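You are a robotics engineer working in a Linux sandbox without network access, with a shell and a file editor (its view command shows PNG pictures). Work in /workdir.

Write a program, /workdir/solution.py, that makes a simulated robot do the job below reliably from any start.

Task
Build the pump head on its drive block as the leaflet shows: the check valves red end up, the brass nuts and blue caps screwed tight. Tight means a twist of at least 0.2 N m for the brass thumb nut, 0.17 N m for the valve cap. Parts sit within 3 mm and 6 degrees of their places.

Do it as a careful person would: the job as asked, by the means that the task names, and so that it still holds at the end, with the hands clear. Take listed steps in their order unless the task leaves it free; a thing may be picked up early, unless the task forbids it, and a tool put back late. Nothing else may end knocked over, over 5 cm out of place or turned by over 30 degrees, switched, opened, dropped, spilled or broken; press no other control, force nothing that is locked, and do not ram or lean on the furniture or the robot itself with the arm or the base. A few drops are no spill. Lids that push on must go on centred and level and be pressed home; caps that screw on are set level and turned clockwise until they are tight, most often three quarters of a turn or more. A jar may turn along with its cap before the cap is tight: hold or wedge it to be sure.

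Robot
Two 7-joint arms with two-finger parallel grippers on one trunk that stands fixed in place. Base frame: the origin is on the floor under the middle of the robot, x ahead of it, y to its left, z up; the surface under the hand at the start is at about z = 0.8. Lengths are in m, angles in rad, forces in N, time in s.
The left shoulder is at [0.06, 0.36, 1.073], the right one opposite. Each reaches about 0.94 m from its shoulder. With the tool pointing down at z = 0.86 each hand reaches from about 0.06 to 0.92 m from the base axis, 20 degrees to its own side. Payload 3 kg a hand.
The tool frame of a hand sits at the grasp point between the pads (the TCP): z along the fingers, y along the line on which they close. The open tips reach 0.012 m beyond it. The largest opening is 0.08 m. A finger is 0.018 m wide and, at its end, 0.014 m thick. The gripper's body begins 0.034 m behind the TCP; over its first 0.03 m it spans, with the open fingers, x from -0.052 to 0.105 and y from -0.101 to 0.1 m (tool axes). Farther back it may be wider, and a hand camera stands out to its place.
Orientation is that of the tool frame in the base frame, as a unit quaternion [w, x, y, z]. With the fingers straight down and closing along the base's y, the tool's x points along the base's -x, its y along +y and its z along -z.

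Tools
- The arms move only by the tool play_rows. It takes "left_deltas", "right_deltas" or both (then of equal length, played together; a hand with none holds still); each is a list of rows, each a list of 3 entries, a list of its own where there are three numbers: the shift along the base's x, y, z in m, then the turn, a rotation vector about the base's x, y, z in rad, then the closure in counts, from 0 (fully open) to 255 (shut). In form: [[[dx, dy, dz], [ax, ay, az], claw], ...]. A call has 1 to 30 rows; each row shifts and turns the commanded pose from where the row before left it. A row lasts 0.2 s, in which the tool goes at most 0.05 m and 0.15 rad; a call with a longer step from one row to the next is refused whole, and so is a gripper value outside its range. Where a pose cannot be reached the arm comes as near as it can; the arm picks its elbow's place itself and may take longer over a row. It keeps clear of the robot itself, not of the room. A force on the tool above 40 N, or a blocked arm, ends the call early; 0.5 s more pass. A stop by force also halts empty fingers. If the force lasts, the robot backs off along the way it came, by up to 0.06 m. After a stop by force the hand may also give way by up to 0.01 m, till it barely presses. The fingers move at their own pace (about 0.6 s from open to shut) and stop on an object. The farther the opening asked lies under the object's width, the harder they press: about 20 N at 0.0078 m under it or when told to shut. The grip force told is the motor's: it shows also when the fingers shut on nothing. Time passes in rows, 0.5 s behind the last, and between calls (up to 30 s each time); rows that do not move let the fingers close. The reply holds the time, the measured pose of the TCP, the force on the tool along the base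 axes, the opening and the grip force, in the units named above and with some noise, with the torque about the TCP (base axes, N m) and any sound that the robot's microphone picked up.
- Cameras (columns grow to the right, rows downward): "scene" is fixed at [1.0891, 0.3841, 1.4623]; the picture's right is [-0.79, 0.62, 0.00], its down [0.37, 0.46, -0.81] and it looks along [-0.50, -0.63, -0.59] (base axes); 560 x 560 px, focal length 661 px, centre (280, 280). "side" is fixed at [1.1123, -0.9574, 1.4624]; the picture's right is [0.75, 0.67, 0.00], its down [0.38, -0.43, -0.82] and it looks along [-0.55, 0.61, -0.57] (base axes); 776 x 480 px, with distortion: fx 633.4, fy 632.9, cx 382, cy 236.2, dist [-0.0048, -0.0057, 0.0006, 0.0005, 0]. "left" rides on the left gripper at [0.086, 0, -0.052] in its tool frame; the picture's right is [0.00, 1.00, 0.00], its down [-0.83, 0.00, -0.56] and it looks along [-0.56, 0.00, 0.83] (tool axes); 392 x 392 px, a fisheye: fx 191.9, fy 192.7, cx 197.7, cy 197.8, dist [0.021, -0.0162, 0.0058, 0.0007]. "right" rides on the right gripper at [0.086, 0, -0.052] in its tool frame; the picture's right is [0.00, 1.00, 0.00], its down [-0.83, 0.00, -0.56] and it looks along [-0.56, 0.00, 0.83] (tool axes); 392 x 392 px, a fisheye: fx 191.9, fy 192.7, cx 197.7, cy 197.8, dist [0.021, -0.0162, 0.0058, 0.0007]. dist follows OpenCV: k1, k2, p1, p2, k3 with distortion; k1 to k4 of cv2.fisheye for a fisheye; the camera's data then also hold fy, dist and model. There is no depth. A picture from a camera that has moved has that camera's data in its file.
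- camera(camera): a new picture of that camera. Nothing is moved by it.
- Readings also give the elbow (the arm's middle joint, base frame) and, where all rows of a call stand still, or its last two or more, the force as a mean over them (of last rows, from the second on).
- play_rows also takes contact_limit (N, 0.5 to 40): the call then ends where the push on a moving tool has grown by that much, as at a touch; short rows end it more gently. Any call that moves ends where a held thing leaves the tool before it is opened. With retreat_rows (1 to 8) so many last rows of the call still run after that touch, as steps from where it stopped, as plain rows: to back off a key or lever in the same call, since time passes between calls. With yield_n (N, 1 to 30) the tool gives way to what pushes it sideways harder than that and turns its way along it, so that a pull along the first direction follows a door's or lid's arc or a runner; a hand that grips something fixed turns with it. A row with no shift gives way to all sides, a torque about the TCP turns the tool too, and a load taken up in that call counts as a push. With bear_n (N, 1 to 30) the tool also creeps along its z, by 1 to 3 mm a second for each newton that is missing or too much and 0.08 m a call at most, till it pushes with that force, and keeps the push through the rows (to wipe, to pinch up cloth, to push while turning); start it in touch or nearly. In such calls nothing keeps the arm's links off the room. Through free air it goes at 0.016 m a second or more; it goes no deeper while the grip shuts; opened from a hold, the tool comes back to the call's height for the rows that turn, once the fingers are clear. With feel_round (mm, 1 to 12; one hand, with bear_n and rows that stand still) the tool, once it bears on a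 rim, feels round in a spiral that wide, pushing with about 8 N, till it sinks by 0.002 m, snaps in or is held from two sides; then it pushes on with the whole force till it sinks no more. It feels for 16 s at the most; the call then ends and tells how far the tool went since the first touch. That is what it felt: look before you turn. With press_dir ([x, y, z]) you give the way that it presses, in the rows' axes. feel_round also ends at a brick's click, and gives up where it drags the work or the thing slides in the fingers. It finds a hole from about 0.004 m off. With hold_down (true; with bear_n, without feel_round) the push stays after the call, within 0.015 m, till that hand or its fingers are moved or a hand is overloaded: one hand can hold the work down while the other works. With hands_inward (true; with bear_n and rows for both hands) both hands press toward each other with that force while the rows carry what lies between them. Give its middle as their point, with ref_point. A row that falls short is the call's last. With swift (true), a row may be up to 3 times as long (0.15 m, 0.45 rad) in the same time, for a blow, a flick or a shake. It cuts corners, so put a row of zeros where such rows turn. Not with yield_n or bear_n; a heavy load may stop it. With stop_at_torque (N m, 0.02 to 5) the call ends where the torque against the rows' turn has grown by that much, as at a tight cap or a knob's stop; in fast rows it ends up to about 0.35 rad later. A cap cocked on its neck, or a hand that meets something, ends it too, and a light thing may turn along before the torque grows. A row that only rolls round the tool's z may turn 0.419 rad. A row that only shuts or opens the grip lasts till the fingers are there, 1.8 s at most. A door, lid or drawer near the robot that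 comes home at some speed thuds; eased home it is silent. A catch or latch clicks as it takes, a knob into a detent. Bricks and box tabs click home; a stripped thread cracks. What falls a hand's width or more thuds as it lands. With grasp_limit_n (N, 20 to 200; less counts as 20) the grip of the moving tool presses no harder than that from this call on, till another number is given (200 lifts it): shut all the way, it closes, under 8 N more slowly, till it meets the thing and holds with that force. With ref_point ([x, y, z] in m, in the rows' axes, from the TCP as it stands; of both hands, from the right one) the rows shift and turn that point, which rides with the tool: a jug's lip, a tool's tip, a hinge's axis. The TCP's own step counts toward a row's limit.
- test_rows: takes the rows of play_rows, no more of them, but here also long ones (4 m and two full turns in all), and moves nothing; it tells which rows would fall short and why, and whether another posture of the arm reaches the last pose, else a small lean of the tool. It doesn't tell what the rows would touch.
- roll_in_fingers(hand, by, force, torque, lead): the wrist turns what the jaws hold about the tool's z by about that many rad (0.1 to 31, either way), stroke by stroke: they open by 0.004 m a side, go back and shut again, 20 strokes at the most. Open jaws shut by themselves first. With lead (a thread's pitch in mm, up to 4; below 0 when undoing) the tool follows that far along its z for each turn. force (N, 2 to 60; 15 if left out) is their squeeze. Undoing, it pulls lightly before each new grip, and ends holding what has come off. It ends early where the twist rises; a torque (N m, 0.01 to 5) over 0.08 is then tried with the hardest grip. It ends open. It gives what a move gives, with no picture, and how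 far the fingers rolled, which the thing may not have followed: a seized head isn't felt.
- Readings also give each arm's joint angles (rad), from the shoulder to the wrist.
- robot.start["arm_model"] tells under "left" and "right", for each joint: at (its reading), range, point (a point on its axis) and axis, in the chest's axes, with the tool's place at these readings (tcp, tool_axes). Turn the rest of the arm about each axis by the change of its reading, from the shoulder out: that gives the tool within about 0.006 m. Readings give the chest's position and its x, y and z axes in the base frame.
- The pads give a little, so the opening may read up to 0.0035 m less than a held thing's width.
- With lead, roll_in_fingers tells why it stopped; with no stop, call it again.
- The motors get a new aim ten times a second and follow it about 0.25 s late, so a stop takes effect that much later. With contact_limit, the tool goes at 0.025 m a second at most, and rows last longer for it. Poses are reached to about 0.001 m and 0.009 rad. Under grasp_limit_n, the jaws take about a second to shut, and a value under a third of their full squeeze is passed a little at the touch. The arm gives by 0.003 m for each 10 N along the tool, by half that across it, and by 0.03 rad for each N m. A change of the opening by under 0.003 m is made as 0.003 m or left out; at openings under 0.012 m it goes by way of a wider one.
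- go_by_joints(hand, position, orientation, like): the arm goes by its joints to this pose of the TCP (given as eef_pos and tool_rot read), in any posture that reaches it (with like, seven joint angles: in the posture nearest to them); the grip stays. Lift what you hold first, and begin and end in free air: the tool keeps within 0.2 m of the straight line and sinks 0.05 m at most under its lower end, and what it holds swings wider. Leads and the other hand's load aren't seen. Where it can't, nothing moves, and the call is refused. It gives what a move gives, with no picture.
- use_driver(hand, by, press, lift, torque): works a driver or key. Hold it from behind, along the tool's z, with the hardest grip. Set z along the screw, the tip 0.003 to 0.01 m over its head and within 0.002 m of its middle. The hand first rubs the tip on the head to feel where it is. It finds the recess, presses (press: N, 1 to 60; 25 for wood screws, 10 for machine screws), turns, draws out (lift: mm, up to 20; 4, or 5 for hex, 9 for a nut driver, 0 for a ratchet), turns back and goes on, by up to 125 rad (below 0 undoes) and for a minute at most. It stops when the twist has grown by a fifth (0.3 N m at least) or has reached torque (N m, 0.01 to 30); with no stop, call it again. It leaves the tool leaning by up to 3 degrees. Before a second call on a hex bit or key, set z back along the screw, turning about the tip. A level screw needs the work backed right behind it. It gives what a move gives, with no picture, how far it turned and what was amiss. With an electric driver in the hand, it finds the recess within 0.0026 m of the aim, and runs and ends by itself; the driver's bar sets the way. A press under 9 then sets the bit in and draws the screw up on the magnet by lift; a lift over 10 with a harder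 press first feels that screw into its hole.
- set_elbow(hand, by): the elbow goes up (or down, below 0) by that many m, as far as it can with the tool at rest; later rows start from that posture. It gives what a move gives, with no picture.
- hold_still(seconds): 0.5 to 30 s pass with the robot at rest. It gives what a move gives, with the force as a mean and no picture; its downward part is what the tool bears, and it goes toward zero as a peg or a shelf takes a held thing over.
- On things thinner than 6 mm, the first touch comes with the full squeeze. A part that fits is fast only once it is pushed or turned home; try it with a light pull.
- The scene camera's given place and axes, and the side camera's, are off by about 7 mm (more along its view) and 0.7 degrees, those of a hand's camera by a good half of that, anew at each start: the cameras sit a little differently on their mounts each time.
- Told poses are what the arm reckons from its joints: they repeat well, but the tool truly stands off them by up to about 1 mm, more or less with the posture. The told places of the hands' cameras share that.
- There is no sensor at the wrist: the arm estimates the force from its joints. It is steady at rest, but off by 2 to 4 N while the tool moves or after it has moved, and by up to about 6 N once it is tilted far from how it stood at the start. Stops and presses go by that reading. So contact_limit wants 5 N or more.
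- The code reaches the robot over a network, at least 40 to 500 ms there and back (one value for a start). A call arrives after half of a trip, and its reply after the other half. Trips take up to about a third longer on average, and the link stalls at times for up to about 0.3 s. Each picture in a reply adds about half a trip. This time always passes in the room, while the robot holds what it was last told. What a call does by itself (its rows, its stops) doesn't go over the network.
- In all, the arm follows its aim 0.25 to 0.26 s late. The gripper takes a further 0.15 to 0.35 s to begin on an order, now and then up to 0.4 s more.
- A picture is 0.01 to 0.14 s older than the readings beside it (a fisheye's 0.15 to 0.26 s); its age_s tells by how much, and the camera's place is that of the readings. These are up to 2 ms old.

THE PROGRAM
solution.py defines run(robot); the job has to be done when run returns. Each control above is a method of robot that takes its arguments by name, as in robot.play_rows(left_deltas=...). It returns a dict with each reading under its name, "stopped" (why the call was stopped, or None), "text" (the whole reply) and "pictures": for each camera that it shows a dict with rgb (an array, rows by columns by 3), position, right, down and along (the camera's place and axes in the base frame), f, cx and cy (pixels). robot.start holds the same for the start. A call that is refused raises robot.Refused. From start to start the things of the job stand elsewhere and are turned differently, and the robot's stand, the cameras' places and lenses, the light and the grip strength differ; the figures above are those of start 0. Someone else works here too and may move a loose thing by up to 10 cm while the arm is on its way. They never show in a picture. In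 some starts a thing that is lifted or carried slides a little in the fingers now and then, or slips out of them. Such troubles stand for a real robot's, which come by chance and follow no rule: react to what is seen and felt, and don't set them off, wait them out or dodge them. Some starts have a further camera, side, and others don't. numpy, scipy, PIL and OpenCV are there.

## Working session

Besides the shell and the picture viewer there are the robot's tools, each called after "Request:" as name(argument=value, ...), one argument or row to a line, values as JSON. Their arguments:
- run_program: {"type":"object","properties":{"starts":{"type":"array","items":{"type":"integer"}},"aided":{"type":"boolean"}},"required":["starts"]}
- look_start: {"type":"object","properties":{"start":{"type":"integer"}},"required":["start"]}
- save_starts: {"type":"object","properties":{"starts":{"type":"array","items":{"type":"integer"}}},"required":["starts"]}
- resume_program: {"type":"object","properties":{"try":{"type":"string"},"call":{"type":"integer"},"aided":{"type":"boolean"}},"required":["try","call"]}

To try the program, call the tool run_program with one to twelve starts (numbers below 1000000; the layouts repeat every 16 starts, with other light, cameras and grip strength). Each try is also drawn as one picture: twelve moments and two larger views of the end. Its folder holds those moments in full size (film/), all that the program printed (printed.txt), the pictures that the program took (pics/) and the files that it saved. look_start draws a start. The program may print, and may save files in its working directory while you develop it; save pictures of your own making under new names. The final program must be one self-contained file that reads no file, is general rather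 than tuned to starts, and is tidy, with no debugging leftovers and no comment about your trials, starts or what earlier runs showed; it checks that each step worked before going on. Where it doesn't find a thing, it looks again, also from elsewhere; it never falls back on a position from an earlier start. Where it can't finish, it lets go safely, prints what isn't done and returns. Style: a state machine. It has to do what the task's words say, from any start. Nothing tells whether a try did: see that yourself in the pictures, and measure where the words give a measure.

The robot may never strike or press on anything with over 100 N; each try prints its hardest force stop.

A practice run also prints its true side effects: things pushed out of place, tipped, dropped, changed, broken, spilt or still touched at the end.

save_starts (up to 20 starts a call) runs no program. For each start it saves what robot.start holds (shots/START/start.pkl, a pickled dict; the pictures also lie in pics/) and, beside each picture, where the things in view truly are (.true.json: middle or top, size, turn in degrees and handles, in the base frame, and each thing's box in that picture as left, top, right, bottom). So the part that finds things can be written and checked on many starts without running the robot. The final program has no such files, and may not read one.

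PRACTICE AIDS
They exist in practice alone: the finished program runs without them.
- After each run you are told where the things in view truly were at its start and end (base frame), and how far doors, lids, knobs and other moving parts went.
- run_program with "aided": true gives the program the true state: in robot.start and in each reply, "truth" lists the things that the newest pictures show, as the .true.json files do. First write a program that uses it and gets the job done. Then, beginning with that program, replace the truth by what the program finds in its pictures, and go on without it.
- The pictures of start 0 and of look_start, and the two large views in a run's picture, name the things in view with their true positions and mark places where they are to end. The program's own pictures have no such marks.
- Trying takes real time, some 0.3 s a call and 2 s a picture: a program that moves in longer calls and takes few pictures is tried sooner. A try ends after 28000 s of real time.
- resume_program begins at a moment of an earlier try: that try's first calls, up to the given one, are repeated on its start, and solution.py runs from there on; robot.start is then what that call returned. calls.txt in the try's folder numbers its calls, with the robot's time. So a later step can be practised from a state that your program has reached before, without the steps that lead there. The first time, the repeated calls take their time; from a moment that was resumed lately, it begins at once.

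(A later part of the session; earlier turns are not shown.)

```bash
cd /workdir; cat src/00_head.py src/10_shapes.py src/20_view.py
```

```text
"""Builds the pump head on its drive block, in the order of the leaflet.

The hand cameras find the parts by their colours and outlines, and are calibrated on the
drive block.  A state machine then takes each part through the same stages: locate it, bring
it within easy reach if need be, pick it, fit it, and check the result.
Lengths are in metres, angles in radians, poses are 4 x 4 matrices in the base frame.
"""
import contextlib
import copy
import functools
import itertools
import math
from collections import namedtuple

import cv2
import numpy as np
from scipy.spatial import KDTree
from scipy.spatial.transform import Rotation

BENCH = 0.8
UP = np.array([0.0, 0.0, 1.0])
BOTH = (-1, 1)


class Trouble(Exception):
    """A step did not go as planned."""


# ---------------------------------------------------------------------------- geometry

def frame(shift=(0, 0, 0), turn=(0, 0, 0)):
    pose = np.eye(4)
    pose[:3, :3] = Rotation.from_rotvec(turn).as_matrix()
    pose[:3, 3] = shift
    return pose


def upright(x, y, z, yaw=0.0):
    return frame((x, y, z), (0, 0, yaw))


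def inverse(pose):
    return np.linalg.inv(pose)


def apply(pose, points):
    return np.asarray(points) @ pose[:3, :3].T + pose[:3, 3]


def nudged(pose, shift=(0, 0, 0), turn=(0, 0, 0), about=None):
    """The pose turned about a point (its own origin if none) and shifted, in base axes."""
    about = pose[:3, 3] if about is None else about
    return frame(about + np.asarray(shift), turn) @ frame(-about) @ pose


def turn_between(a, b):
    return Rotation.from_matrix(b[:3, :3] @ a[:3, :3].T).as_rotvec()


def yaw_of(pose):
    return math.atan2(pose[1, 0], pose[0, 0])


def wrap(angle):
    return (angle + math.pi) % math.tau - math.pi


def norm(vectors):
    return np.linalg.norm(vectors, axis=-1)


def unit(vectors):
    return vectors / (norm(vectors)[..., None] + 1e-12)


def grid_of(*axes):
    return np.array(list(itertools.product(*axes)))


def thinned(points, most=60):
    return points[np.unique(np.linspace(0, len(points) - 1, most).astype(int))]


def bearing(start, end):
    return math.atan2(end[1] - start[1], end[0] - start[0])


def heading(angle):
    return np.stack([np.cos(angle), np.sin(angle), np.zeros_like(angle, dtype=float)], -1)


# ---------------------------------------------------------------------------- shapes

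def ring(radius, z, pitch):
    """Points on a circle, with their tangents and outward normals."""
    count = max(12, round(math.tau * radius / pitch))
    out = heading(np.arange(count) * math.tau / count)
    return radius * out + z * UP, np.cross(UP, out), out


def segment(a, b, out, pitch):
    """Points on a line, with their tangents and outward normals."""
    count = max(2, round(norm(b - a) / pitch))
    along = (np.arange(count)[:, None] + 0.5) / count
    return a + along * (b - a), np.tile(unit(b - a), (count, 1)), np.tile(out, (count, 1))


def slab(start, step, low, high):
    """Where start + t * step enters and leaves the interval from low to high."""
    step = np.where(np.abs(step) < 1e-9, 1e-9, step)
    a, b = (low - start) / step, (high - start) / step
    return np.minimum(a, b), np.maximum(a, b)


class Solid:
    """A piece of a shape.  `edges` show well from above; `low_edges` show from the side or below."""
    dark = False

    def __init__(self, edges, low_edges, place):
        self.edges, self.low_edges, self.place = edges.split(), low_edges.split(), place

    def shown(self, from_above):
        return self.edges if from_above else self.edges + self.low_edges


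class Box(Solid):
    """A box on the z axis of its place.  Its top face may lie by a `crown` over its rounded edges."""

    def __init__(self, length, width, z0, z1, edges="", low_edges="", place=np.eye(4), pitch=0.004, crown=0.0):
        super().__init__(edges, low_edges, place)
        self.low = np.array([-length / 2, -width / 2, z0])
        self.high = np.array([length / 2, width / 2, z1])
        self.pitch, self.crown = pitch, crown

    def outline(self, eye, from_above):
        edges = self.shown(from_above)
        for out in heading(np.arange(4) * math.pi / 2):
            along = np.cross(UP, out)
            middle, half = out * self.high, along * abs(along @ self.high)
            for name, z in (("top", self.high[2]), ("foot", self.low[2])):
                if name in edges:
                    start, end = (middle + sign * (half - 0.005 * along) + z * UP for sign in BOTH)
                    yield segment(start, end, out, self.pitch)
            if "side" in edges:
                corner = middle + half
                yield segment(corner + self.low * UP, corner + self.high * UP, unit(out + along), self.pitch)

    def hides(self, points, eye, grown):
        enter, leave = slab(points, eye - points, self.low - grown, self.high + grown)
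        return np.maximum(enter.max(1), 0) < np.minimum(leave.min(1), 1)

    def cloud(self):
        low, high = self.low, self.high + self.crown * UP
        grid = grid_of(*map(np.linspace, low, high, np.ceil((high - low) / (2 * self.pitch)).astype(int) + 1))
        return grid[(np.isclose(grid, low) | np.isclose(grid, high)).any(1)]


class Rod(Solid):
    """A cylinder along the z axis of its place."""

    def __init__(self, x, radius, z0, z1, edges="", low_edges="", turn=(0, 0, 0), z=0.0):
        super().__init__(edges, low_edges, frame((x, 0, z), turn))
        self.radius, self.z0, self.z1 = radius, z0, z1

    def outline(self, eye, from_above):
        edges = self.shown(from_above)
        if "top" in edges:
            yield ring(self.radius, self.z1, 0.002)
        if "foot" in edges:
            yield ring(self.radius, self.z0, 0.002)
        away = math.hypot(eye[0], eye[1])
        if "side" in edges and away > 2 * self.radius:
            for sign in BOTH:
                out = heading(math.atan2(eye[1], eye[0]) + sign * math.acos(self.radius / away))
                foot = out * self.radius
                yield segment(foot + self.z0 * UP, foot + self.z1 * UP, out, 0.003)

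    def hides(self, points, eye, grown):
        step = eye - points
        enter, leave = slab(points[:, 2], step[:, 2], self.z0 - grown, self.z1 + grown)
        a = (step[:, :2] ** 2).sum(1) + 1e-12
        b = (step[:, :2] * points[:, :2]).sum(1) / a
        root = b * b - ((points[:, :2] ** 2).sum(1) - (self.radius + grown) ** 2) / a
        half = np.sqrt(np.maximum(root, 0))
        enter = np.maximum(np.maximum(enter, -b - half), 0)
        return (root > 0) & (enter < np.minimum(np.minimum(leave, half - b), 1))

    def cloud(self):
        levels = np.linspace(self.z0, self.z1, math.ceil((self.z1 - self.z0) / 0.008) + 1)
        return np.vstack([ring(self.radius, z, 0.005)[0] for z in levels])


class Hole:
    """The dark mouth of a bore in a face that looks up (or down)."""
    dark = True

    def __init__(self, x, radius, z, facing=1):
        self.radius, self.facing, self.place = radius, facing, frame((x, 0, z))

    def outline(self, eye, _from_above):
        if self.facing * unit(eye)[2] > 0.35:
            yield ring(self.radius, 0.0, 0.0015)


class Shape:
    """A kind of thing: its solids and holes, the colour of its `painted` solids, and the tilts
    (about its x axis) in which it can come to rest after a fall."""

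    def __init__(self, name, solids, holes=(), colour=None, painted=None, is_round=False, tilts=()):
        self.name, self.solids, self.holes = name, list(solids), list(holes)
        self.colour, self.is_round, self.tilts = colour, is_round, (0.0, *tilts)
        self.painted = self.solids if painted is None else [self.solids[i] for i in painted]
        clouds = [apply(solid.place, solid.cloud()) for solid in self.solids]
        self.cloud = np.vstack(clouds)
        self.core = np.vstack([share * thinned(cloud, 25) + (1 - share) * cloud.mean(0)
                               for cloud in clouds for share in (0.2, 0.7)])
        self.low, self.high = self.cloud.min(0), self.cloud.max(0)
        self.middle = (self.low + self.high) / 2
        self.radius = norm(self.cloud - self.middle).max()
        self.height = self.high[2]

    def hides(self, points, eye, grown, solids=None):
        hidden = np.zeros(len(points), bool)
        for solid in self.solids if solids is None else solids:
            into = inverse(solid.place)
            hidden |= solid.hides(apply(into, points), apply(into, eye), grown)
        return hidden

    def outline(self, eye):
        """Edge points seen from `eye`, their tangents and normals, and which rim a hole."""
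        found, from_above = [], unit(eye - self.middle)[2] > 0.4
        for piece in self.solids + self.holes:
            turn = piece.place[:3, :3].T
            for points, along, out in piece.outline(apply(inverse(piece.place), eye), from_above):
                found.append((apply(piece.place, points), along @ turn, out @ turn,
                              np.full(len(points), piece.dark)))
        columns = [np.concatenate(column) for column in zip(*found)]
        shown = ~self.hides(columns[0], eye, -0.0003)
        return [column[shown] for column in columns]

    def laid(self, tilt, pitch=0.0):
        """The pose at a tilt, with its middle over the origin and its lowest point at no height."""
        pose = frame(turn=(0, pitch, 0)) @ frame(turn=(tilt, 0, 0))
        return nudged(pose, -np.append(apply(pose, self.middle)[:2], apply(pose, self.cloud)[:, 2].min()))

    def leanings(self):
        """The poses in which it may come to rest against another thing."""
        offsets = [(by, 0.0) for by in (-0.6, -0.3, 0.3, 0.6)]
        if not self.is_round:
            offsets += list(itertools.product((-0.3, 0.0, 0.3), (-0.3, -0.14, 0.14, 0.3)))
        return [self.laid(tilt + by, pitch) for tilt in self.tilts for by, pitch in offsets
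                if 0 <= tilt + by <= math.pi]


BORE_X, STUD_X = 0.025, 0.068
LYING, OVERTURNED = math.pi / 2, math.pi
BLOCK = Shape(
    "drive block",
    [Box(0.2, 0.11, 0, 0.012, "top", crown=0.003), Box(0.16, 0.046, 0.012, 0.05, "top")]
    + [Rod(s * STUD_X, 0.0029, 0.05, 0.105, "side") for s in BOTH],
    [Hole(s * BORE_X, 0.0077, 0.05) for s in BOTH], "green", [0])
PISTON = Shape(
    "piston",
    [Rod(0, 0.0068, 0, 0.036, "top side", "foot"), Rod(0, 0.0025, 0.036, 0.066, "top side")],
    colour="cream", painted=[1], is_round=True, tilts=(LYING,))
PLATE = Shape(
    "wash plate", [Box(0.156, 0.032, 0, 0.018, "top", "foot side")],
    [Hole(s * x, r, 0.018) for s in BOTH for x, r in ((STUD_X, 0.0034), (BORE_X, 0.003))],
    "tan", tilts=(LYING,))
SEAL = Shape(
    "piston seal", [Rod(0, 0.0069, 0, 0.0088, "top foot side")],
    [Hole(0, 0.0028, 0.0088), Hole(0, 0.0028, 0, -1)], "orange", is_round=True, tilts=(LYING,))
HEAD = Shape(
    "pump head",
    [Box(0.156, 0.032, 0, 0.028, "top", "foot side")]
    + [Rod(s * BORE_X, 0.0079, 0.028, 0.042, "top side") for s in BOTH],
    [Hole(s * x, r, z) for s in BOTH
     for x, r, z in ((STUD_X, 0.0034, 0.028), (BORE_X, 0.0053, 0.0417))], tilts=(LYING,))
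NUT = Shape(
    "brass thumb nut",
    [Rod(0, 0.0128, 0.005, 0.017, "top side", "foot"), Rod(0, 0.008, 0, 0.005, "", "foot side")],
    [Hole(0, 0.0033, 0.017), Hole(0, 0.0033, 0, -1)], "brass",
    is_round=True, tilts=(0.8, LYING, OVERTURNED))
VALVE = Shape(
    "check valve",
    [Rod(0, 0.0049, 0.016, 0.024, "top foot side"), Rod(0, 0.0049, 0, 0.016, "side", "foot")],
    colour="red", painted=[0], is_round=True, tilts=(LYING, OVERTURNED))
CAP = Shape(
    "valve cap", [Rod(0, 0.0113, 0, 0.026, "top foot side")],
    [Hole(0, 0.0031, 0.0255), Hole(0, 0.009, 0, -1)], "blue", is_round=True, tilts=(LYING, OVERTURNED))
LINK = Shape(
    "link capillary",
    [Rod(s * BORE_X, 0.0065, 0.008, 0.024, "top foot side") for s in BOTH]
    + [Rod(s * BORE_X, 0.0027, 0, 0.008, "", "foot side") for s in BOTH]
    + [Rod(s * BORE_X, 0.0015, 0.024, 0.04, "", "side") for s in BOTH]
    + [Rod(0, 0.0015, -0.019, 0.019, "side", turn=(0, math.pi / 2, 0), z=0.0452)],
    colour="tan", painted=[0, 1], tilts=(LYING,))
PISTON_HOLDER = Shape(
    "piston holder", [Box(0.189, 0.04, 0, 0.02, "top")],
    [Hole(x, 0.0033, 0.02) for x in (0.025, 0.075)], "white")
VALVE_HOLDER = Shape(
    "valve holder", [Box(0.075, 0.036, 0, 0.015, "top")],
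    [Hole(s * 0.02, 0.0056, 0.015) for s in BOTH], "white")
LEAFLET = Shape(
    "leaflet",
    [Box(0.42, 0.298, -0.002, 0, "top", "", frame((0, -0.0215, 0.1345), (math.pi / 3, 0, 0)), 0.008),
     Box(0.42, 0.19, 0, 0.003, "top", pitch=0.01),
     Box(0.26, 0.08, 0, 0.15, place=frame((0, 0.04, 0)), pitch=0.01)],
    colour="white", painted=[0])


class Thing:
    """One thing on the bench, in a hand or on the block."""

    def __init__(self, shape, pose):
        self.shape, self.pose = shape, pose
        self.doubtful = self.held = self.fitted = self.fast = False

    @property
    def middle(self):
        return apply(self.pose, self.shape.middle)

    @property
    def floor(self):
        return self.cloud()[:, 2].min()

    @property
    def tilt(self):
        return math.acos(np.clip(self.pose[2, 2], -1, 1))

    @property
    def leans(self):
        """Whether it would not stay as it is on a bare top."""
        pitch = 0.0 if self.shape.is_round else abs(self.pose[2, 0])
        return max(pitch, min(abs(self.tilt - tilt) for tilt in self.shape.tilts)) > 0.1

    def cloud(self):
        return apply(self.pose, self.shape.cloud)

    def resting(self, tilt, floor=BENCH):
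        """The same thing where it is, turned the shortest way to a tilt and set on a floor."""
        hinge = np.cross(UP, self.pose[:3, 2])
        yaw = math.atan2(hinge[1], hinge[0]) if norm(hinge) > 0.4 else yaw_of(self.pose)
        return Thing(self.shape, upright(*self.middle[:2], floor, yaw) @ self.shape.laid(tilt))

    def contains(self, points, grown=0.0):
        local = apply(inverse(self.pose), points)
        return self.shape.hides(local, local + 0.0001, grown).any()

    def hides(self, points, eye, grown=0.0005):
        sight = unit(points - eye)
        if norm(np.cross(sight, self.middle - eye)).min(initial=1.0) > self.shape.radius:
            return np.zeros(len(points), bool)
        into = inverse(self.pose)
        return self.shape.hides(apply(into, points), apply(into, eye), grown)


# ---------------------------------------------------------------------------- pictures

CAMERA_AT = np.array([0.0865, 0.0, -0.052])
CAMERA_SLANT = 0.597


def finger_boxes(opening):
    """The fingers in the tool frame, as (low corner, high corner)."""
    boxes = []
    for sign in BOTH:
        for wide, inner, outer, z0, z1 in ((0.0092, 0, 0.014, -0.012, 0.012),
                                           (0.0115, 0.003, 0.021, -0.018, -0.008),
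                                           (0.0115, 0.003, 0.028, -0.034, -0.018)):
            y0, y1 = sorted(sign * (opening / 2 + y) for y in (inner, outer))
            boxes.append((np.array([-wide, y0, z0]), np.array([wide, y1, z1])))
    return boxes


PALM = (np.array([-0.032, -0.102, -0.1]), np.array([0.032, 0.102, -0.034]))
PALM_SPOTS = np.array([(0.028, y, z) for y in np.linspace(-0.012, 0.012, 9) for z in (-0.052, -0.058)])
# The hue of each paint and its latitude, in degrees, and the chroma from which it counts.
PAINTS = {"red": (2, 8, 22), "orange": (18, 7, 30), "brass": (43, 7, 35), "tan": (37, 9, 14),
          "cream": (40, 20, 6), "green": (107, 25, 6), "blue": (-136, 20, 22)}


def sample(image, pixels, order=cv2.INTER_LINEAR):
    """The image's values at any array of pixel places."""
    flat = pixels.reshape(-1, 2).astype(np.float32)
    padded = np.zeros((max(1, math.ceil(len(flat) / 512)) * 512, 2), np.float32)
    padded[:len(flat)] = flat
    values = cv2.remap(image, padded.reshape(-1, 512, 2), None, order,
                       borderMode=cv2.BORDER_REPLICATE)
    values = values.reshape(len(padded), -1)[:len(flat)]
    return values.reshape(pixels.shape[:-1] + image.shape[2:])


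class Mount:
    """How a hand camera truly sits, against its told place: shift and turn in its own axes."""

    def __init__(self):
        self.error = np.zeros(6)
        self.pose = np.eye(4)
        self.told, self.count = np.eye(4), 0

    def remember(self, told):
        """Averages the camera's told place in the tool frame, for the readings are noisy."""
        self.count += 1
        self.told = nudged(self.told, (told - self.told)[:3, 3] / self.count,
                           turn_between(self.told, told) / self.count)

    def correct(self, step):
        self.error = self.error + step
        self.pose = frame(self.error[:3], self.error[3:])


class Picture:
    """Pixels, with their colours balanced on the white palm of the hand, and maps made of them."""

    def __init__(self, rgb, palm):
        self.pixels = np.ascontiguousarray(np.asarray(rgb)[..., :3], np.uint8)
        white = np.median(sample(self.pixels, palm), 0) + 1
        self.brightness = white.mean()
        self.gains = (self.brightness / white).astype(np.float32)

    def slopes(self):
        smooth = cv2.GaussianBlur(self.pixels * self.gains, (0, 0), 0.6)
        return [cv2.Scharr(smooth, -1, *way, scale=1 / 32) for way in ((1, 0), (0, 1))]

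    @functools.lru_cache(maxsize=40)
    def map(self, kind):
        """The likeness to a paint or, for "edges", the products of the slopes."""
        red, green, blue = cv2.split(self.pixels * self.gains)
        if kind == "edges":
            gx, gy = self.slopes()
            values = cv2.merge([(a * b).sum(-1) for a, b in ((gx, gx), (gx, gy), (gy, gy))])
        elif kind == "white":
            light = cv2.morphologyEx(green, cv2.MORPH_CLOSE, np.ones((5, 5)))
            values = np.clip((light / self.brightness - 0.45) / 0.25, 0, 1)
        else:
            hue, latitude, least = PAINTS[kind]
            chroma = red - (green + blue) / 2 + 0.866j * (green - blue)
            off = np.angle(chroma * np.exp(-1j * math.radians(hue)), deg=True) / latitude
            power = np.abs(chroma) ** 2
            values = np.exp(-0.5 * off ** 2) * power / (power + least ** 2)
            if kind == "cream":
                values = np.minimum(0.8 * values + 0.5 * self.map("white"), 1)  # strong light bleaches it
        return cv2.GaussianBlur(values.astype(np.float32), (0, 0), 0.7)

    def edge_choices(self, pixels, normals, dark, reach):
        """Edges across each normal, within `reach` pixels: their offsets and their merits."""
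        steps = np.arange(-math.ceil(2 * reach) - 1, math.ceil(2 * reach) + 2) / 2
        places = pixels[:, None] + steps[:, None] * normals[:, None]
        gx, gy = (sample(slope, places, cv2.INTER_CUBIC) for slope in self.slopes())
        nx, ny = normals[:, 0, None, None], normals[:, 1, None, None]
        across = gx * nx + gy * ny
        strength = norm(across)
        before, here, after = strength[:, :-2], strength[:, 1:-1], strength[:, 2:]
        peak = (here > before) & (here >= after)
        peak &= ~dark[:, None] | (across.sum(-1)[:, 1:-1] > 0)
        offsets = steps[1:-1] + peak * 0.25 * (after - before) / np.maximum(
            2 * here - before - after, 1e-6)
        clean = np.maximum(here - 1.2 * norm(gx * ny - gy * nx)[:, 1:-1] - 2.0, 0)
        return offsets, peak * clean / (clean + 8.0)


class View:
    """A picture of a hand camera, with the hand's state and its load when it was taken."""

    def __init__(self, shot, mount, tool, opening, load=None):
        left, _, right = np.linalg.svd(np.array([shot[k] for k in ("right", "down", "along")]).T)
        self.told = frame(shot["position"])
        self.told[:3, :3] = left @ right
        mount.remember(inverse(tool) @ self.told)
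        self.mount, self.tool, self.opening = mount, self.told @ inverse(mount.told), opening
        self.load = copy.copy(load)
        self.focal = np.array([shot["f"], shot["fy"]])
        self.centre = np.array([shot["cx"], shot["cy"]])
        self.lens = np.append(np.asarray(shot["dist"])[3::-1], 1.0)
        self.picture = Picture(shot["rgb"], self.project(apply(self.tool, PALM_SPOTS)))

    @property
    def pose(self):
        return self.told @ self.mount.pose

    @property
    def eye(self):
        return self.pose[:3, 3]

    def in_hand(self):
        """The same view with the tool frame for its world, to look at the load."""
        view = copy.copy(self)
        view.told, view.tool, view.load = inverse(self.tool) @ self.told, np.eye(4), None
        return view

    def project(self, points):
        local = apply(inverse(self.pose), points)
        aside = np.hypot(local[..., 0], local[..., 1]) + 1e-12
        angle = np.arctan2(aside, local[..., 2])
        scale = angle * np.polyval(self.lens, angle * angle) / aside
        return local[..., :2] * scale[..., None] * self.focal + self.centre

    def shows(self, points, margin=3.0):
        """Which points lie in the picture and are not behind the hand or its load."""
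        pixels = self.project(points)
        last = np.array(self.picture.pixels.shape[1::-1]) - 1 - margin
        shown = ((pixels > margin) & (pixels < last)).all(1)
        shown &= norm((pixels - self.centre) / self.focal) < 1.04 - margin / self.focal[0]
        into = inverse(self.tool)
        local, eye = apply(into, points[shown]), apply(into, self.eye)
        free = np.ones(len(local), bool)
        for low, high in finger_boxes(self.opening + 0.002) + [PALM]:
            enter, leave = slab(local, eye - local, low - 0.001, high + 0.001)
            free &= np.maximum(enter.max(1), 0) >= np.minimum(leave.min(1), 1)
        if self.load:
            free &= ~self.load.hides(points[shown], self.eye)
        shown[shown] = free
        return shown


# ---------------------------------------------------------------------------- fitting outlines

ON_BENCH = np.array([0.01, 0.01, 0.0004, 0.002, 0.002, 0.2])
TUMBLED = np.array([0.01, 0.01, 0.003, 0.15, 0.15, 0.2])
MOUNT_SPREAD = np.array([0.004] * 3 + [0.007] * 3)
ARM_SPREAD = np.array([0.0002] * 3 + [0.0007] * 3)
PIXEL_NOISE = 0.6


def in_sight(points, view, blockers, owner):
    """Which points of a thing show in a view, with no other thing before them."""
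    shown = view.shows(points)
    for other in blockers:
        if other is not owner:
            shown &= ~other.hides(points, view.eye)
    return shown


class Match:
    """A thing's outline in one view, with the picture's edges near it."""

    def __init__(self, thing, view, blockers, reach):
        eye = view.eye
        points, along, out, dark = thing.shape.outline(apply(inverse(thing.pose), eye))
        points = apply(thing.pose, points)
        shown = in_sight(points, view, blockers, thing)
        points, self.dark, turn = points[shown], dark[shown], thing.pose[:3, :3].T
        self.pixels = view.project(points)
        slope = (view.project(points[:, None] + 1e-5 * np.eye(3)) - self.pixels[:, None]) / 1e-5
        tangent = np.einsum("ni,nij->nj", along[shown] @ turn, slope)
        normals = unit(tangent[:, ::-1] * [1, -1])
        gain = np.einsum("nij,nj->ni", slope, normals)
        sign = np.where((gain * (out[shown] @ turn)).sum(1) < 0, -1.0, 1.0)[:, None]
        normals, gain = normals * sign, gain * sign
        self.offsets, self.merits = view.picture.edge_choices(self.pixels, normals, self.dark, reach)
        self.by_thing = np.hstack([gain, np.cross(points - thing.middle, gain)])
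        axes = view.pose[:3, :3]
        self.by_camera = -np.hstack([gain @ axes, np.cross(points - eye, gain) @ axes])

    def pull(self, moved, blur):
        """Where the edges draw each point, once it has moved so far, and how firmly."""
        near = self.merits * np.exp(-0.5 * ((self.offsets - moved[:, None]) / blur) ** 2)
        total = near.sum(1) + 1e-9
        return (near * self.offsets).sum(1) / total, total / (total + 0.15)


def fit(things, views, spread=ON_BENCH, reach=5.0, blockers=(), calibrate=False, axes=None):
    """Moves the things till their outlines lie on the edges in the views.

    `spread` tells how far each may plausibly shift and turn, along `axes` (the base's if none).
    With `calibrate` the cameras' mounts are corrected along with them.
    """
    axes = np.kron(np.eye(2), np.eye(3) if axes is None else axes)
    mounts = list(dict.fromkeys(view.mount for view in views)) if calibrate else []
    owners = list(things) + mounts + (list(views) if len(views) > 1 else [])
    slot = {owner: np.arange(6) + 6 * i for i, owner in enumerate(owners)}
    stiffness = np.diag(np.tile(ARM_SPREAD ** -2.0, len(owners)))
    so_far = np.zeros(6 * len(owners))
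    for thing in things:
        stiffness[np.ix_(slot[thing], slot[thing])] = axes @ np.diag(spread ** -2.0) @ axes.T
    for mount in mounts:
        stiffness[slot[mount], slot[mount]] = MOUNT_SPREAD ** -2.0
        so_far[slot[mount]] = mount.error
    for span in (reach, max(2.5, reach / 2), 2.0):
        terms = []
        for thing, view in itertools.product(things, views):
            match = Match(thing, view, blockers, span)
            cameras = [owner for owner in (view.mount, view) if owner in slot]
            terms.append((match, np.concatenate([slot[o] for o in [thing] + cameras]),
                          np.hstack([match.by_thing] + [match.by_camera] * len(cameras))))
        step = np.zeros(len(so_far))
        for blur in np.geomspace(0.6 * span, 0.7, 7):
            normal, force = stiffness.copy(), -stiffness @ so_far
            for match, columns, rows in terms:
                target, weight = match.pull(rows @ step[columns], blur)
                weighted = rows.T * weight / PIXEL_NOISE ** 2
                normal[np.ix_(columns, columns)] += weighted @ rows
                force[columns] += weighted @ target
            step = np.linalg.solve(normal, force)
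        for thing in things:
            move = step[slot[thing]]
            thing.pose = nudged(thing.pose, move[:3], move[3:], thing.middle)
        for mount in mounts:
            mount.correct(step[slot[mount]])
        for owner in list(things) + mounts:
            so_far[slot[owner]] += step[slot[owner]]


def support(thing, views, blockers=(), if_hidden=0.0):
    """The share of the thing's outline that lies on edges in the views."""
    found = []
    for view in views:
        match = Match(thing, view, blockers, 2.0)
        found.append(match.pull(np.zeros(len(match.pixels)), 0.7)[1])
    found = np.concatenate(found) if found else []
    return float(np.mean(found)) if len(found) >= 8 else if_hidden
```

```bash
cd /workdir; cat src/30_find.py src/35_scene.py
```

```text
# ---------------------------------------------------------------------------- finding things

CELL = 0.002
LEVEL = 0.006
WORK_AREA = (np.array([0.24, -0.8]), np.array([1.12, 0.8]))
Mark = namedtuple("Mark", "kind points weights")
Find = namedtuple("Find", "merit thing")


class Chart:
    """Maps of an area from above, at any height over a floor, fused from several views."""
    MESH = 8

    def __init__(self, views, area, blockers=(), floor=BENCH):
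        low, high = area
        self.views, self.low, self.blockers, self.floor = views, low, blockers, floor
        self.size = np.ceil((high - low) / CELL / self.MESH).astype(int)
        knots = np.moveaxis(np.indices(self.size), 0, -1) * self.MESH + (self.MESH - 1) / 2
        self.knots = low + knots * CELL
        self.layers = {}

    def sightings(self, height):
        """For each view: the window that it covers, the pixel of each cell there, and its weight."""
        points = np.dstack([self.knots, np.full(self.size, self.floor + height)]).reshape(-1, 3)
        for view in self.views:
            away = norm(points - view.eye)
            weight = (view.eye[2] - self.floor - height) / away ** 3 * view.shows(points) * (away < 0.62)
            for blocker in self.blockers:
                weight[blocker.hides(points, view.eye, 0.006)] = 0
            weight = np.maximum(weight, 0).reshape(self.size).astype(np.float32)
            x, y, wide, high = cv2.boundingRect((weight > 0).astype(np.uint8))
            if wide:
                window = np.s_[y:y + high, x:x + wide]
                pixels = view.project(points.reshape(*self.size, 3)[window]).astype(np.float32)
                yield (view, np.s_[y * self.MESH:(y + high) * self.MESH, x * self.MESH:(x + wide) * self.MESH],
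                       *(cv2.resize(a, None, fx=self.MESH, fy=self.MESH) for a in (pixels, weight[window])))

    def layer(self, kind, level, stride):
        """The likeness to a paint, or the edges as complex numbers at twice their normal's angle."""
        if (kind, level, stride) not in self.layers:
            total = np.zeros(self.size * self.MESH, np.complex64 if kind == "edges" else np.float32)
            weights = np.full(total.shape, 0.5, np.float32)
            for view, window, pixels, weight in self.sightings(level * LEVEL):
                values = cv2.remap(view.picture.map(kind), pixels, None, cv2.INTER_LINEAR)
                if kind == "edges":
                    uu, uv, vv = cv2.split(values)
                    by_x, by_y = np.gradient(pixels, axis=(0, 1))
                    u, v = np.moveaxis(by_x + 1j * by_y, -1, 0)
                    field = uu * u * u + 2 * uv * u * v + vv * v * v
                    values = field / (np.abs(field) + 1e-6) * (uu + vv) / (uu + vv + 60)
                total[window] += weight * values
                weights[window] += weight
            rows, columns = self.size * self.MESH // stride
            cells = (total / weights)[:rows * stride, :columns * stride]
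            self.layers[kind, level, stride] = cells.reshape(rows, stride, columns, stride).mean((1, 3))
        return self.layers[kind, level, stride]

    def peaks(self, marks, turns, stride, count):
        """The places and turns in which marks agree best with the maps, as (score, x, y, turn)."""
        border = math.ceil(max(norm(mark.points[:, :2]).max() for mark in marks) / CELL / stride)
        rows, columns = self.size * self.MESH // stride
        padded = {}

        def shifted(kind, point):
            key = kind, round(point[2] / LEVEL)
            if key not in padded:
                padded[key] = np.pad(self.layer(*key, stride), border)
            i, j = np.rint(point[:2] / CELL / stride).astype(int) + border
            return padded[key][i:i + rows, j:j + columns]

        best, best_turn = np.zeros((2, rows, columns), np.float32)
        for turn in turns:
            score = np.zeros((rows, columns), np.float32)
            for kind, points, weights in marks:
                weights = np.conj(weights * np.exp(2j * turn)) if kind == "edges" else weights
                for point, weight in zip(apply(upright(0, 0, 0, turn), points), weights.tolist()):
                    score += (weight * shifted(kind, point)).real
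            best_turn[score > best] = turn
            best = np.maximum(best, score)
        tops = np.argwhere((best == cv2.dilate(best, np.ones((9, 9)))) & (best > 0.15))
        tops = sorted(tops, key=lambda top: -best[tuple(top)])[:count]
        return [(best[tuple(top)], *(self.low + (top * stride + (stride - 1) / 2) * CELL),
                 best_turn[tuple(top)]) for top in tops]


def edge_mark(shape, rest):
    """The outlines of a shape in a resting pose, as they show from above."""
    points, along, _, _ = shape.outline(apply(inverse(rest), apply(rest, shape.middle) + UP))
    along = along @ rest[:3, :3].T
    kept = thinned(np.flatnonzero(np.abs(along[:, 2]) < 0.7), 90)
    return Mark("edges", apply(rest, points[kept]), -(unit(along[kept, :2]) @ [1, 1j]) ** 2 / len(kept))


def top_of(solids, pose):
    return max(apply(pose @ solid.place, solid.cloud())[:, 2].max() for solid in solids)


def shows_paint(shape, pose):
    """Whether a shape has a colour to go by.  A standing piston shows too little of its own."""
    return shape.colour is not None and (shape is not PISTON or pose[2, 2] < 0.8)


def paint_mark(shape, pose):
    """Points within the paint of a shape, as it shows from above, and points close around it."""
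    if shape is LEAFLET:
        sheet = grid_of(np.linspace(-0.23, 0.23, 11), (-0.13, -0.1, -0.06, 0, 0.08), [0])
        ahead = np.linspace((-0.19, -0.115, 0), (0.19, -0.115, 0), 9)
        local = np.vstack([apply(shape.painted[0].place, sheet), ahead])
        points, within = apply(pose, local), (np.abs(local[:, 0]) < 0.2) & (local[:, 2] > 0)
    else:
        top, middle = top_of(shape.painted, pose), apply(pose, shape.middle)
        steps = np.arange(-shape.radius - 0.008, shape.radius + 0.008, 0.0015)
        points = grid_of(middle[0] + steps, middle[1] + steps, [middle[2] - shape.radius])
        local, eye = apply(inverse(pose), points), apply(inverse(pose), middle + 100 * UP)
        within, close, about = (shape.hides(local, eye, grown, shape.painted)
                                for grown in (-0.001, 0.003, 0.006))
        covers = [solid for solid in shape.solids if top_of([solid], pose) > top + 0.02]
        within &= ~shape.hides(local, eye, 0.0, covers)
        kept = np.append(thinned(np.flatnonzero(within), 40),
                         thinned(np.flatnonzero(about & ~close), 30))
        points, within = points[kept], within[kept]
        points[:, 2] = top - 0.004
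    return Mark(shape.colour, points, np.where(within, 1 / within.sum(), -0.7 / (~within).sum()))


def best_views(thing, views, blockers):
    """The views that show a thing from nearest by."""
    points = thinned(thing.cloud(), 20)
    worth = {view: in_sight(points, view, blockers, thing).mean() / norm(thing.middle - view.eye)
             for view in views}
    best = sorted(views, key=worth.get, reverse=True)[:8 if thing.shape is LEAFLET else 4]
    return [view for view in best if worth[view] > 0]


def paint_share(thing, views, blockers):
    """How well a thing's place in the views has its colour, against its surroundings."""
    kind, points, signs = paint_mark(thing.shape, thing.pose)
    total, weights = np.zeros(len(points)), np.full(len(points), 0.3)
    for view in views:
        weight = in_sight(points, view, blockers, thing) / norm(points - view.eye) ** 2
        total += weight * sample(view.picture.map(kind), view.project(points))
        weights += weight
    within = signs > 0
    seen = (weights[within] > 1).mean()
    return max(0.0, total / weights @ np.where(within, signs / max(seen, 0.25), signs))


def rating(thing, views, blockers):
    """From 0 to 1, how well the views show a thing at its pose, by its outline and its colour."""
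    edges = support(thing, views, blockers)
    if not shows_paint(thing.shape, thing.pose):
        return edges
    return (edges ** 2 * paint_share(thing, views, blockers)) ** (1 / 3)


def levelled(thing, pose):
    """The pose, slid and turned on its support to where the thing has been measured."""
    middle = apply(pose, thing.shape.middle)
    return nudged(pose, (thing.middle - middle) * [1, 1, 0], turn_between(pose, thing.pose) * UP, middle)


def try_guess(shape, pose, views, blockers, spread=ON_BENCH, reach=4.0):
    """Refines a guess at a thing's pose on the views, and rates it."""
    thing = Thing(shape, pose)
    views = best_views(thing, views, blockers)
    if views:
        fit([thing], views, spread, reach, blockers)
    if not views or abs((thing.middle - apply(pose, shape.middle))[2]) > 0.0003 + 5 * spread[2]:
        return Find(0.0, thing)
    return Find(rating(thing, views, blockers), thing)


def refined(guess, chart, reach):
    """The find that comes of a guess: flat on the chart's floor, or else in any pose near it."""
    if not guess.leans and abs(math.sin(2 * guess.tilt)) < 0.01:
        merit, thing = try_guess(guess.shape, guess.pose, chart.views, chart.blockers, ON_BENCH, reach)
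        return Find(merit, Thing(guess.shape, levelled(thing, guess.pose)))
    merit, thing = try_guess(guess.shape, guess.pose, chart.views, chart.blockers, TUMBLED, reach + 2)
    sunk = max(0.0, BENCH - thing.floor)
    return Find(0.9 * merit * (sunk < 0.005), Thing(guess.shape, nudged(thing.pose, sunk * UP)))


def spot(shape, chart, count, rest=np.eye(4), reach=4.0, admit=lambda thing: True):
    """The likeliest places of a shape in a resting pose on the chart's floor, each refined and rated."""
    standing = abs(rest[2, 2]) > 0.999
    marks = [edge_mark(shape, rest)] + ([paint_mark(shape, rest)] if shows_paint(shape, rest) else [])
    extent = norm(marks[0].points[:, :2]).max()
    stride = 1 + int(extent / 0.06)
    circle = math.pi if standing and shape is not LEAFLET else math.tau
    steps = 1 if standing and shape.is_round else math.ceil(circle * extent / (1.5 * stride * CELL))
    sectors = 1 if standing else 8 if extent < 0.025 else 2
    finds = []
    for turns in np.array_split(np.arange(steps) * circle / steps, sectors):
        peaks = ((score, Thing(shape, upright(x, y, chart.floor, turn) @ rest))
                 for score, x, y, turn in chart.peaks(marks, turns, stride, 8 * count))
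        for score, guess in itertools.islice((peak for peak in peaks if admit(peak[1])), count):
            merit, thing = refined(guess, chart, reach)
            if admit(thing):
                finds.append(Find((merit ** 3 * score / len(marks)) ** 0.25, thing))
    return finds


def ranked(finds):
    return sorted(finds, key=lambda find: -find.merit)

# ---------------------------------------------------------------------------- what is known

STOCK = {PISTON_HOLDER: 1, VALVE_HOLDER: 1, PLATE: 1, HEAD: 1, CAP: 2, NUT: 2, LINK: 1, SEAL: 2,
         VALVE: 2, PISTON: 2}
POCKETS = {PISTON: (PISTON_HOLDER, (-0.075, -0.03, 0.03, 0.075)),
           VALVE: (VALVE_HOLDER, (-0.02, 0.02))}
POCKET_FLOOR = 0.006
FLAT_ON_BENCH = np.array([0.01, 0.01, 0.00001, 0.0001, 0.0001, 0.2])
CLOSE_UP = np.array([0.003, 0.003, 0.0005, 0.002, 0.002, 0.05])
FAINT, SEEN, SURE = 0.32, 0.42, 0.6  # ratings: worth a try when all else fails, seen, beyond doubt
NOTHING = np.zeros((0, 3))


def overlap(a, b):
    """Whether two things claim the same room: the core of the smaller lies within the larger."""
    small, large = sorted((a, b), key=lambda thing: thing.shape.radius)
    if norm(small.middle - large.middle) > small.shape.radius + large.shape.radius:
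        return False
    return large.contains(apply(small.pose, small.shape.core), -0.0015)


def around(point, distance):
    return point[:2] - distance, point[:2] + distance


def within(area, point, margin=0.0):
    return (area[0] - margin < point[:2]).all() and (point[:2] < area[1] + margin).all()


def find_leaflet(views, area):
    finds = ranked(Find(support(thing, best_views(thing, views, [])), thing)
                   for _, thing in spot(LEAFLET, Chart(views, area), 5, reach=10))
    note("leaflet", finds)
    if not finds or finds[0].merit < 0.55:
        raise Trouble("the leaflet is not to be seen")
    return finds[0].thing


class Scene:
    """The things that have been found, with their poses."""

    def __init__(self):
        self.things = []
        self.astray = set()  # the kinds of which one has been lost from sight
        self.illusions = []  # finds that did not bear a closer look
        self.least = SEEN  # the rating from which a fallen part counts as seen

    def all_of(self, shape):
        return [thing for thing in self.things if thing.shape is shape]

    @property
    def block(self):
        return self.all_of(BLOCK)[0]

    @property
    def leaflet(self):
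        return self.all_of(LEAFLET)[0]

    def missing(self):
        return [shape for shape in STOCK if len(self.all_of(shape)) < STOCK[shape]]

    def others(self, *things):
        return [thing for thing in self.things if thing not in things and not thing.held]

    def forget(self, thing):
        self.things.remove(thing)
        self.astray.add(thing.shape)

    def cloud(self, *but):
        return np.vstack([NOTHING] + [thing.cloud() for thing in self.others(*but)])

    def move(self, thing, pose):
        """Notes a new pose.  The fitted parts go along with the block."""
        for part in self.things:
            if part.fitted and thing.shape is BLOCK:
                part.pose = pose @ inverse(thing.pose) @ part.pose
        thing.pose = pose

    def measure(self, thing, views, spread=CLOSE_UP):
        """Refines a thing's pose.  Tells whether the views show it there."""
        shifts = [0 * UP] + [0.004 * way for way in heading(np.arange(6)) if spread[0] > 0.002]
        merit, found = ranked(try_guess(thing.shape, nudged(thing.pose, shift), views, self.others(thing), spread, 5.0)
                              for shift in shifts)[0]
        note("measure", thing, found, merit, views)
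        seen = merit > (self.least if thing.tilt > 0.05 else SEEN)
        if seen:
            self.move(thing, levelled(found, thing.pose))
        return seen

    def calibrate(self, block, views):
        """Corrects the cameras' mounts on the block.  Tells whether the views then agree."""
        before = {view.mount: view.mount.error for view in views}
        trial = Thing(BLOCK, upright(*block.pose[:2, 3], BENCH, yaw_of(block.pose)))
        for reach in (9, 4):
            fit([trial], views, FLAT_ON_BENCH, reach, self.others(block), calibrate=True)
        merit = rating(trial, views, self.others(block))
        note("calibrate", merit, trial, views)
        if merit > SEEN:
            self.move(block, trial.pose)
        else:
            for mount, error in before.items():
                mount.correct(error - mount.error)
        return merit > SEEN

    def find_landmarks(self, views):
        """Finds the block and the leaflet, and roughly calibrates the cameras."""
        self.things = []
        finds = ranked(spot(BLOCK, Chart(views, WORK_AREA), 3, reach=8))
        block = next((thing for _, thing in finds if self.calibrate(thing, views)), None)
        if block is None:
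            raise Trouble("the drive block is not to be seen")
        self.things = [block, find_leaflet(views, WORK_AREA)]

    def follow_block(self, views):
        """Finds the block again, near where it was."""
        block, before = self.block, self.block.pose
        finds = ranked(spot(BLOCK, Chart(views, around(block.middle, 0.25)), 3, reach=6))
        note("block", finds)
        for _, found in finds:
            turned = found.pose[:3, 0] @ before[:3, 0] < 0
            self.move(block, found.pose @ upright(0, 0, 0, math.pi * turned))
            if self.measure(block, views):
                return
        self.move(block, before)

    def check_stock(self, views, area):
        """Follows the block if it has been moved, and forgets loose things that are gone."""
        for thing in self.others(self.leaflet):
            if thing.fitted or not within(area, thing.middle) or not best_views(thing, views, self.others()):
                continue
            if self.measure(thing, views):
                continue
            if thing.shape is BLOCK:
                self.follow_block(views)
            else:
                self.forget(thing)

    def in_pockets(self, shape, views):
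        holder, pockets = POCKETS.get(shape, (None, ()))
        for thing, x in itertools.product(self.all_of(holder), pockets):
            guess = thing.pose @ frame((x, 0, POCKET_FLOOR))
            merit, found = try_guess(shape, guess, views, self.others(), CLOSE_UP)
            yield Find(merit, Thing(shape, levelled(found, guess)))

    def plausible(self, thing):
        """Whether a thing would be free of the others, and at rest on the bench or against them."""
        others = [other for other in self.others()
                  if norm(other.middle - thing.middle) < other.shape.radius + thing.shape.radius]
        if any(overlap(thing, other) for other in others):
            return False
        if thing.floor < BENCH + 0.005 and not thing.leans:
            return True
        return any(other.contains(thing.cloud() - 0.002 * UP, 0.003) for other in others)

    def charts_for_falls(self, views, area):
        """Charts of the bench and of the flat tops on it, wherever a falling part can land."""
        yield Chart(views, area, [self.leaflet])
        for thing in self.others(self.leaflet):
            if thing.tilt < 0.1 and within(area, thing.middle, thing.shape.radius):
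                for box in (solid for solid in thing.shape.solids if isinstance(solid, Box)):
                    points = apply(thing.pose, box.cloud())
                    low, high = points.min(0), points.max(0)
                    yield Chart(views, (low[:2] - 0.04, high[:2] + 0.04), [self.leaflet], high[2])

    def fallen(self, shape, views, area):
        """The finds of a part that may have fallen: lying flat or, where none is sure, leaning."""
        charts, known = list(self.charts_for_falls(views, area)), self.all_of(shape)
        finds = [find for chart in charts for tilt in shape.tilts
                 for find in spot(shape, chart, STOCK[shape] + 2, shape.laid(tilt), admit=self.plausible)]
        if sum(merit > SURE for merit, _ in finds) < STOCK[shape] - len(known):
            finds += [find for chart in charts if chart.floor < BENCH + 0.017 for rest in shape.leanings()
                      for find in spot(shape, chart, 2, rest, admit=self.plausible)]
        return finds

    def take_stock(self, views, area):
        """Looks in the views for what is missing, the larger things first."""
        bench = Chart(views, area, [self.block, self.leaflet])
        for shape in self.missing():
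            fell = shape in self.astray and len(shape.tilts) > 1
            finds = (self.fallen(shape, views, area) if fell
                     else spot(shape, bench, STOCK[shape] + 2, admit=self.plausible))
            finds = ranked(self.discounted(*find) for find in [*finds, *self.in_pockets(shape, views)])
            note("stock", shape, finds)
            for merit, found in finds:
                known = self.all_of(shape)
                if merit > (self.least if fell else SEEN) and len(known) < STOCK[shape] and not any(
                        overlap(found, thing) for thing in known):
                    found.doubtful = fell
                    self.things.append(found)

    def discounted(self, merit, thing):
        doubts = sum(other.shape is thing.shape and overlap(other, thing) for other in self.illusions)
        return Find(merit * 0.75 ** doubts, thing)
```

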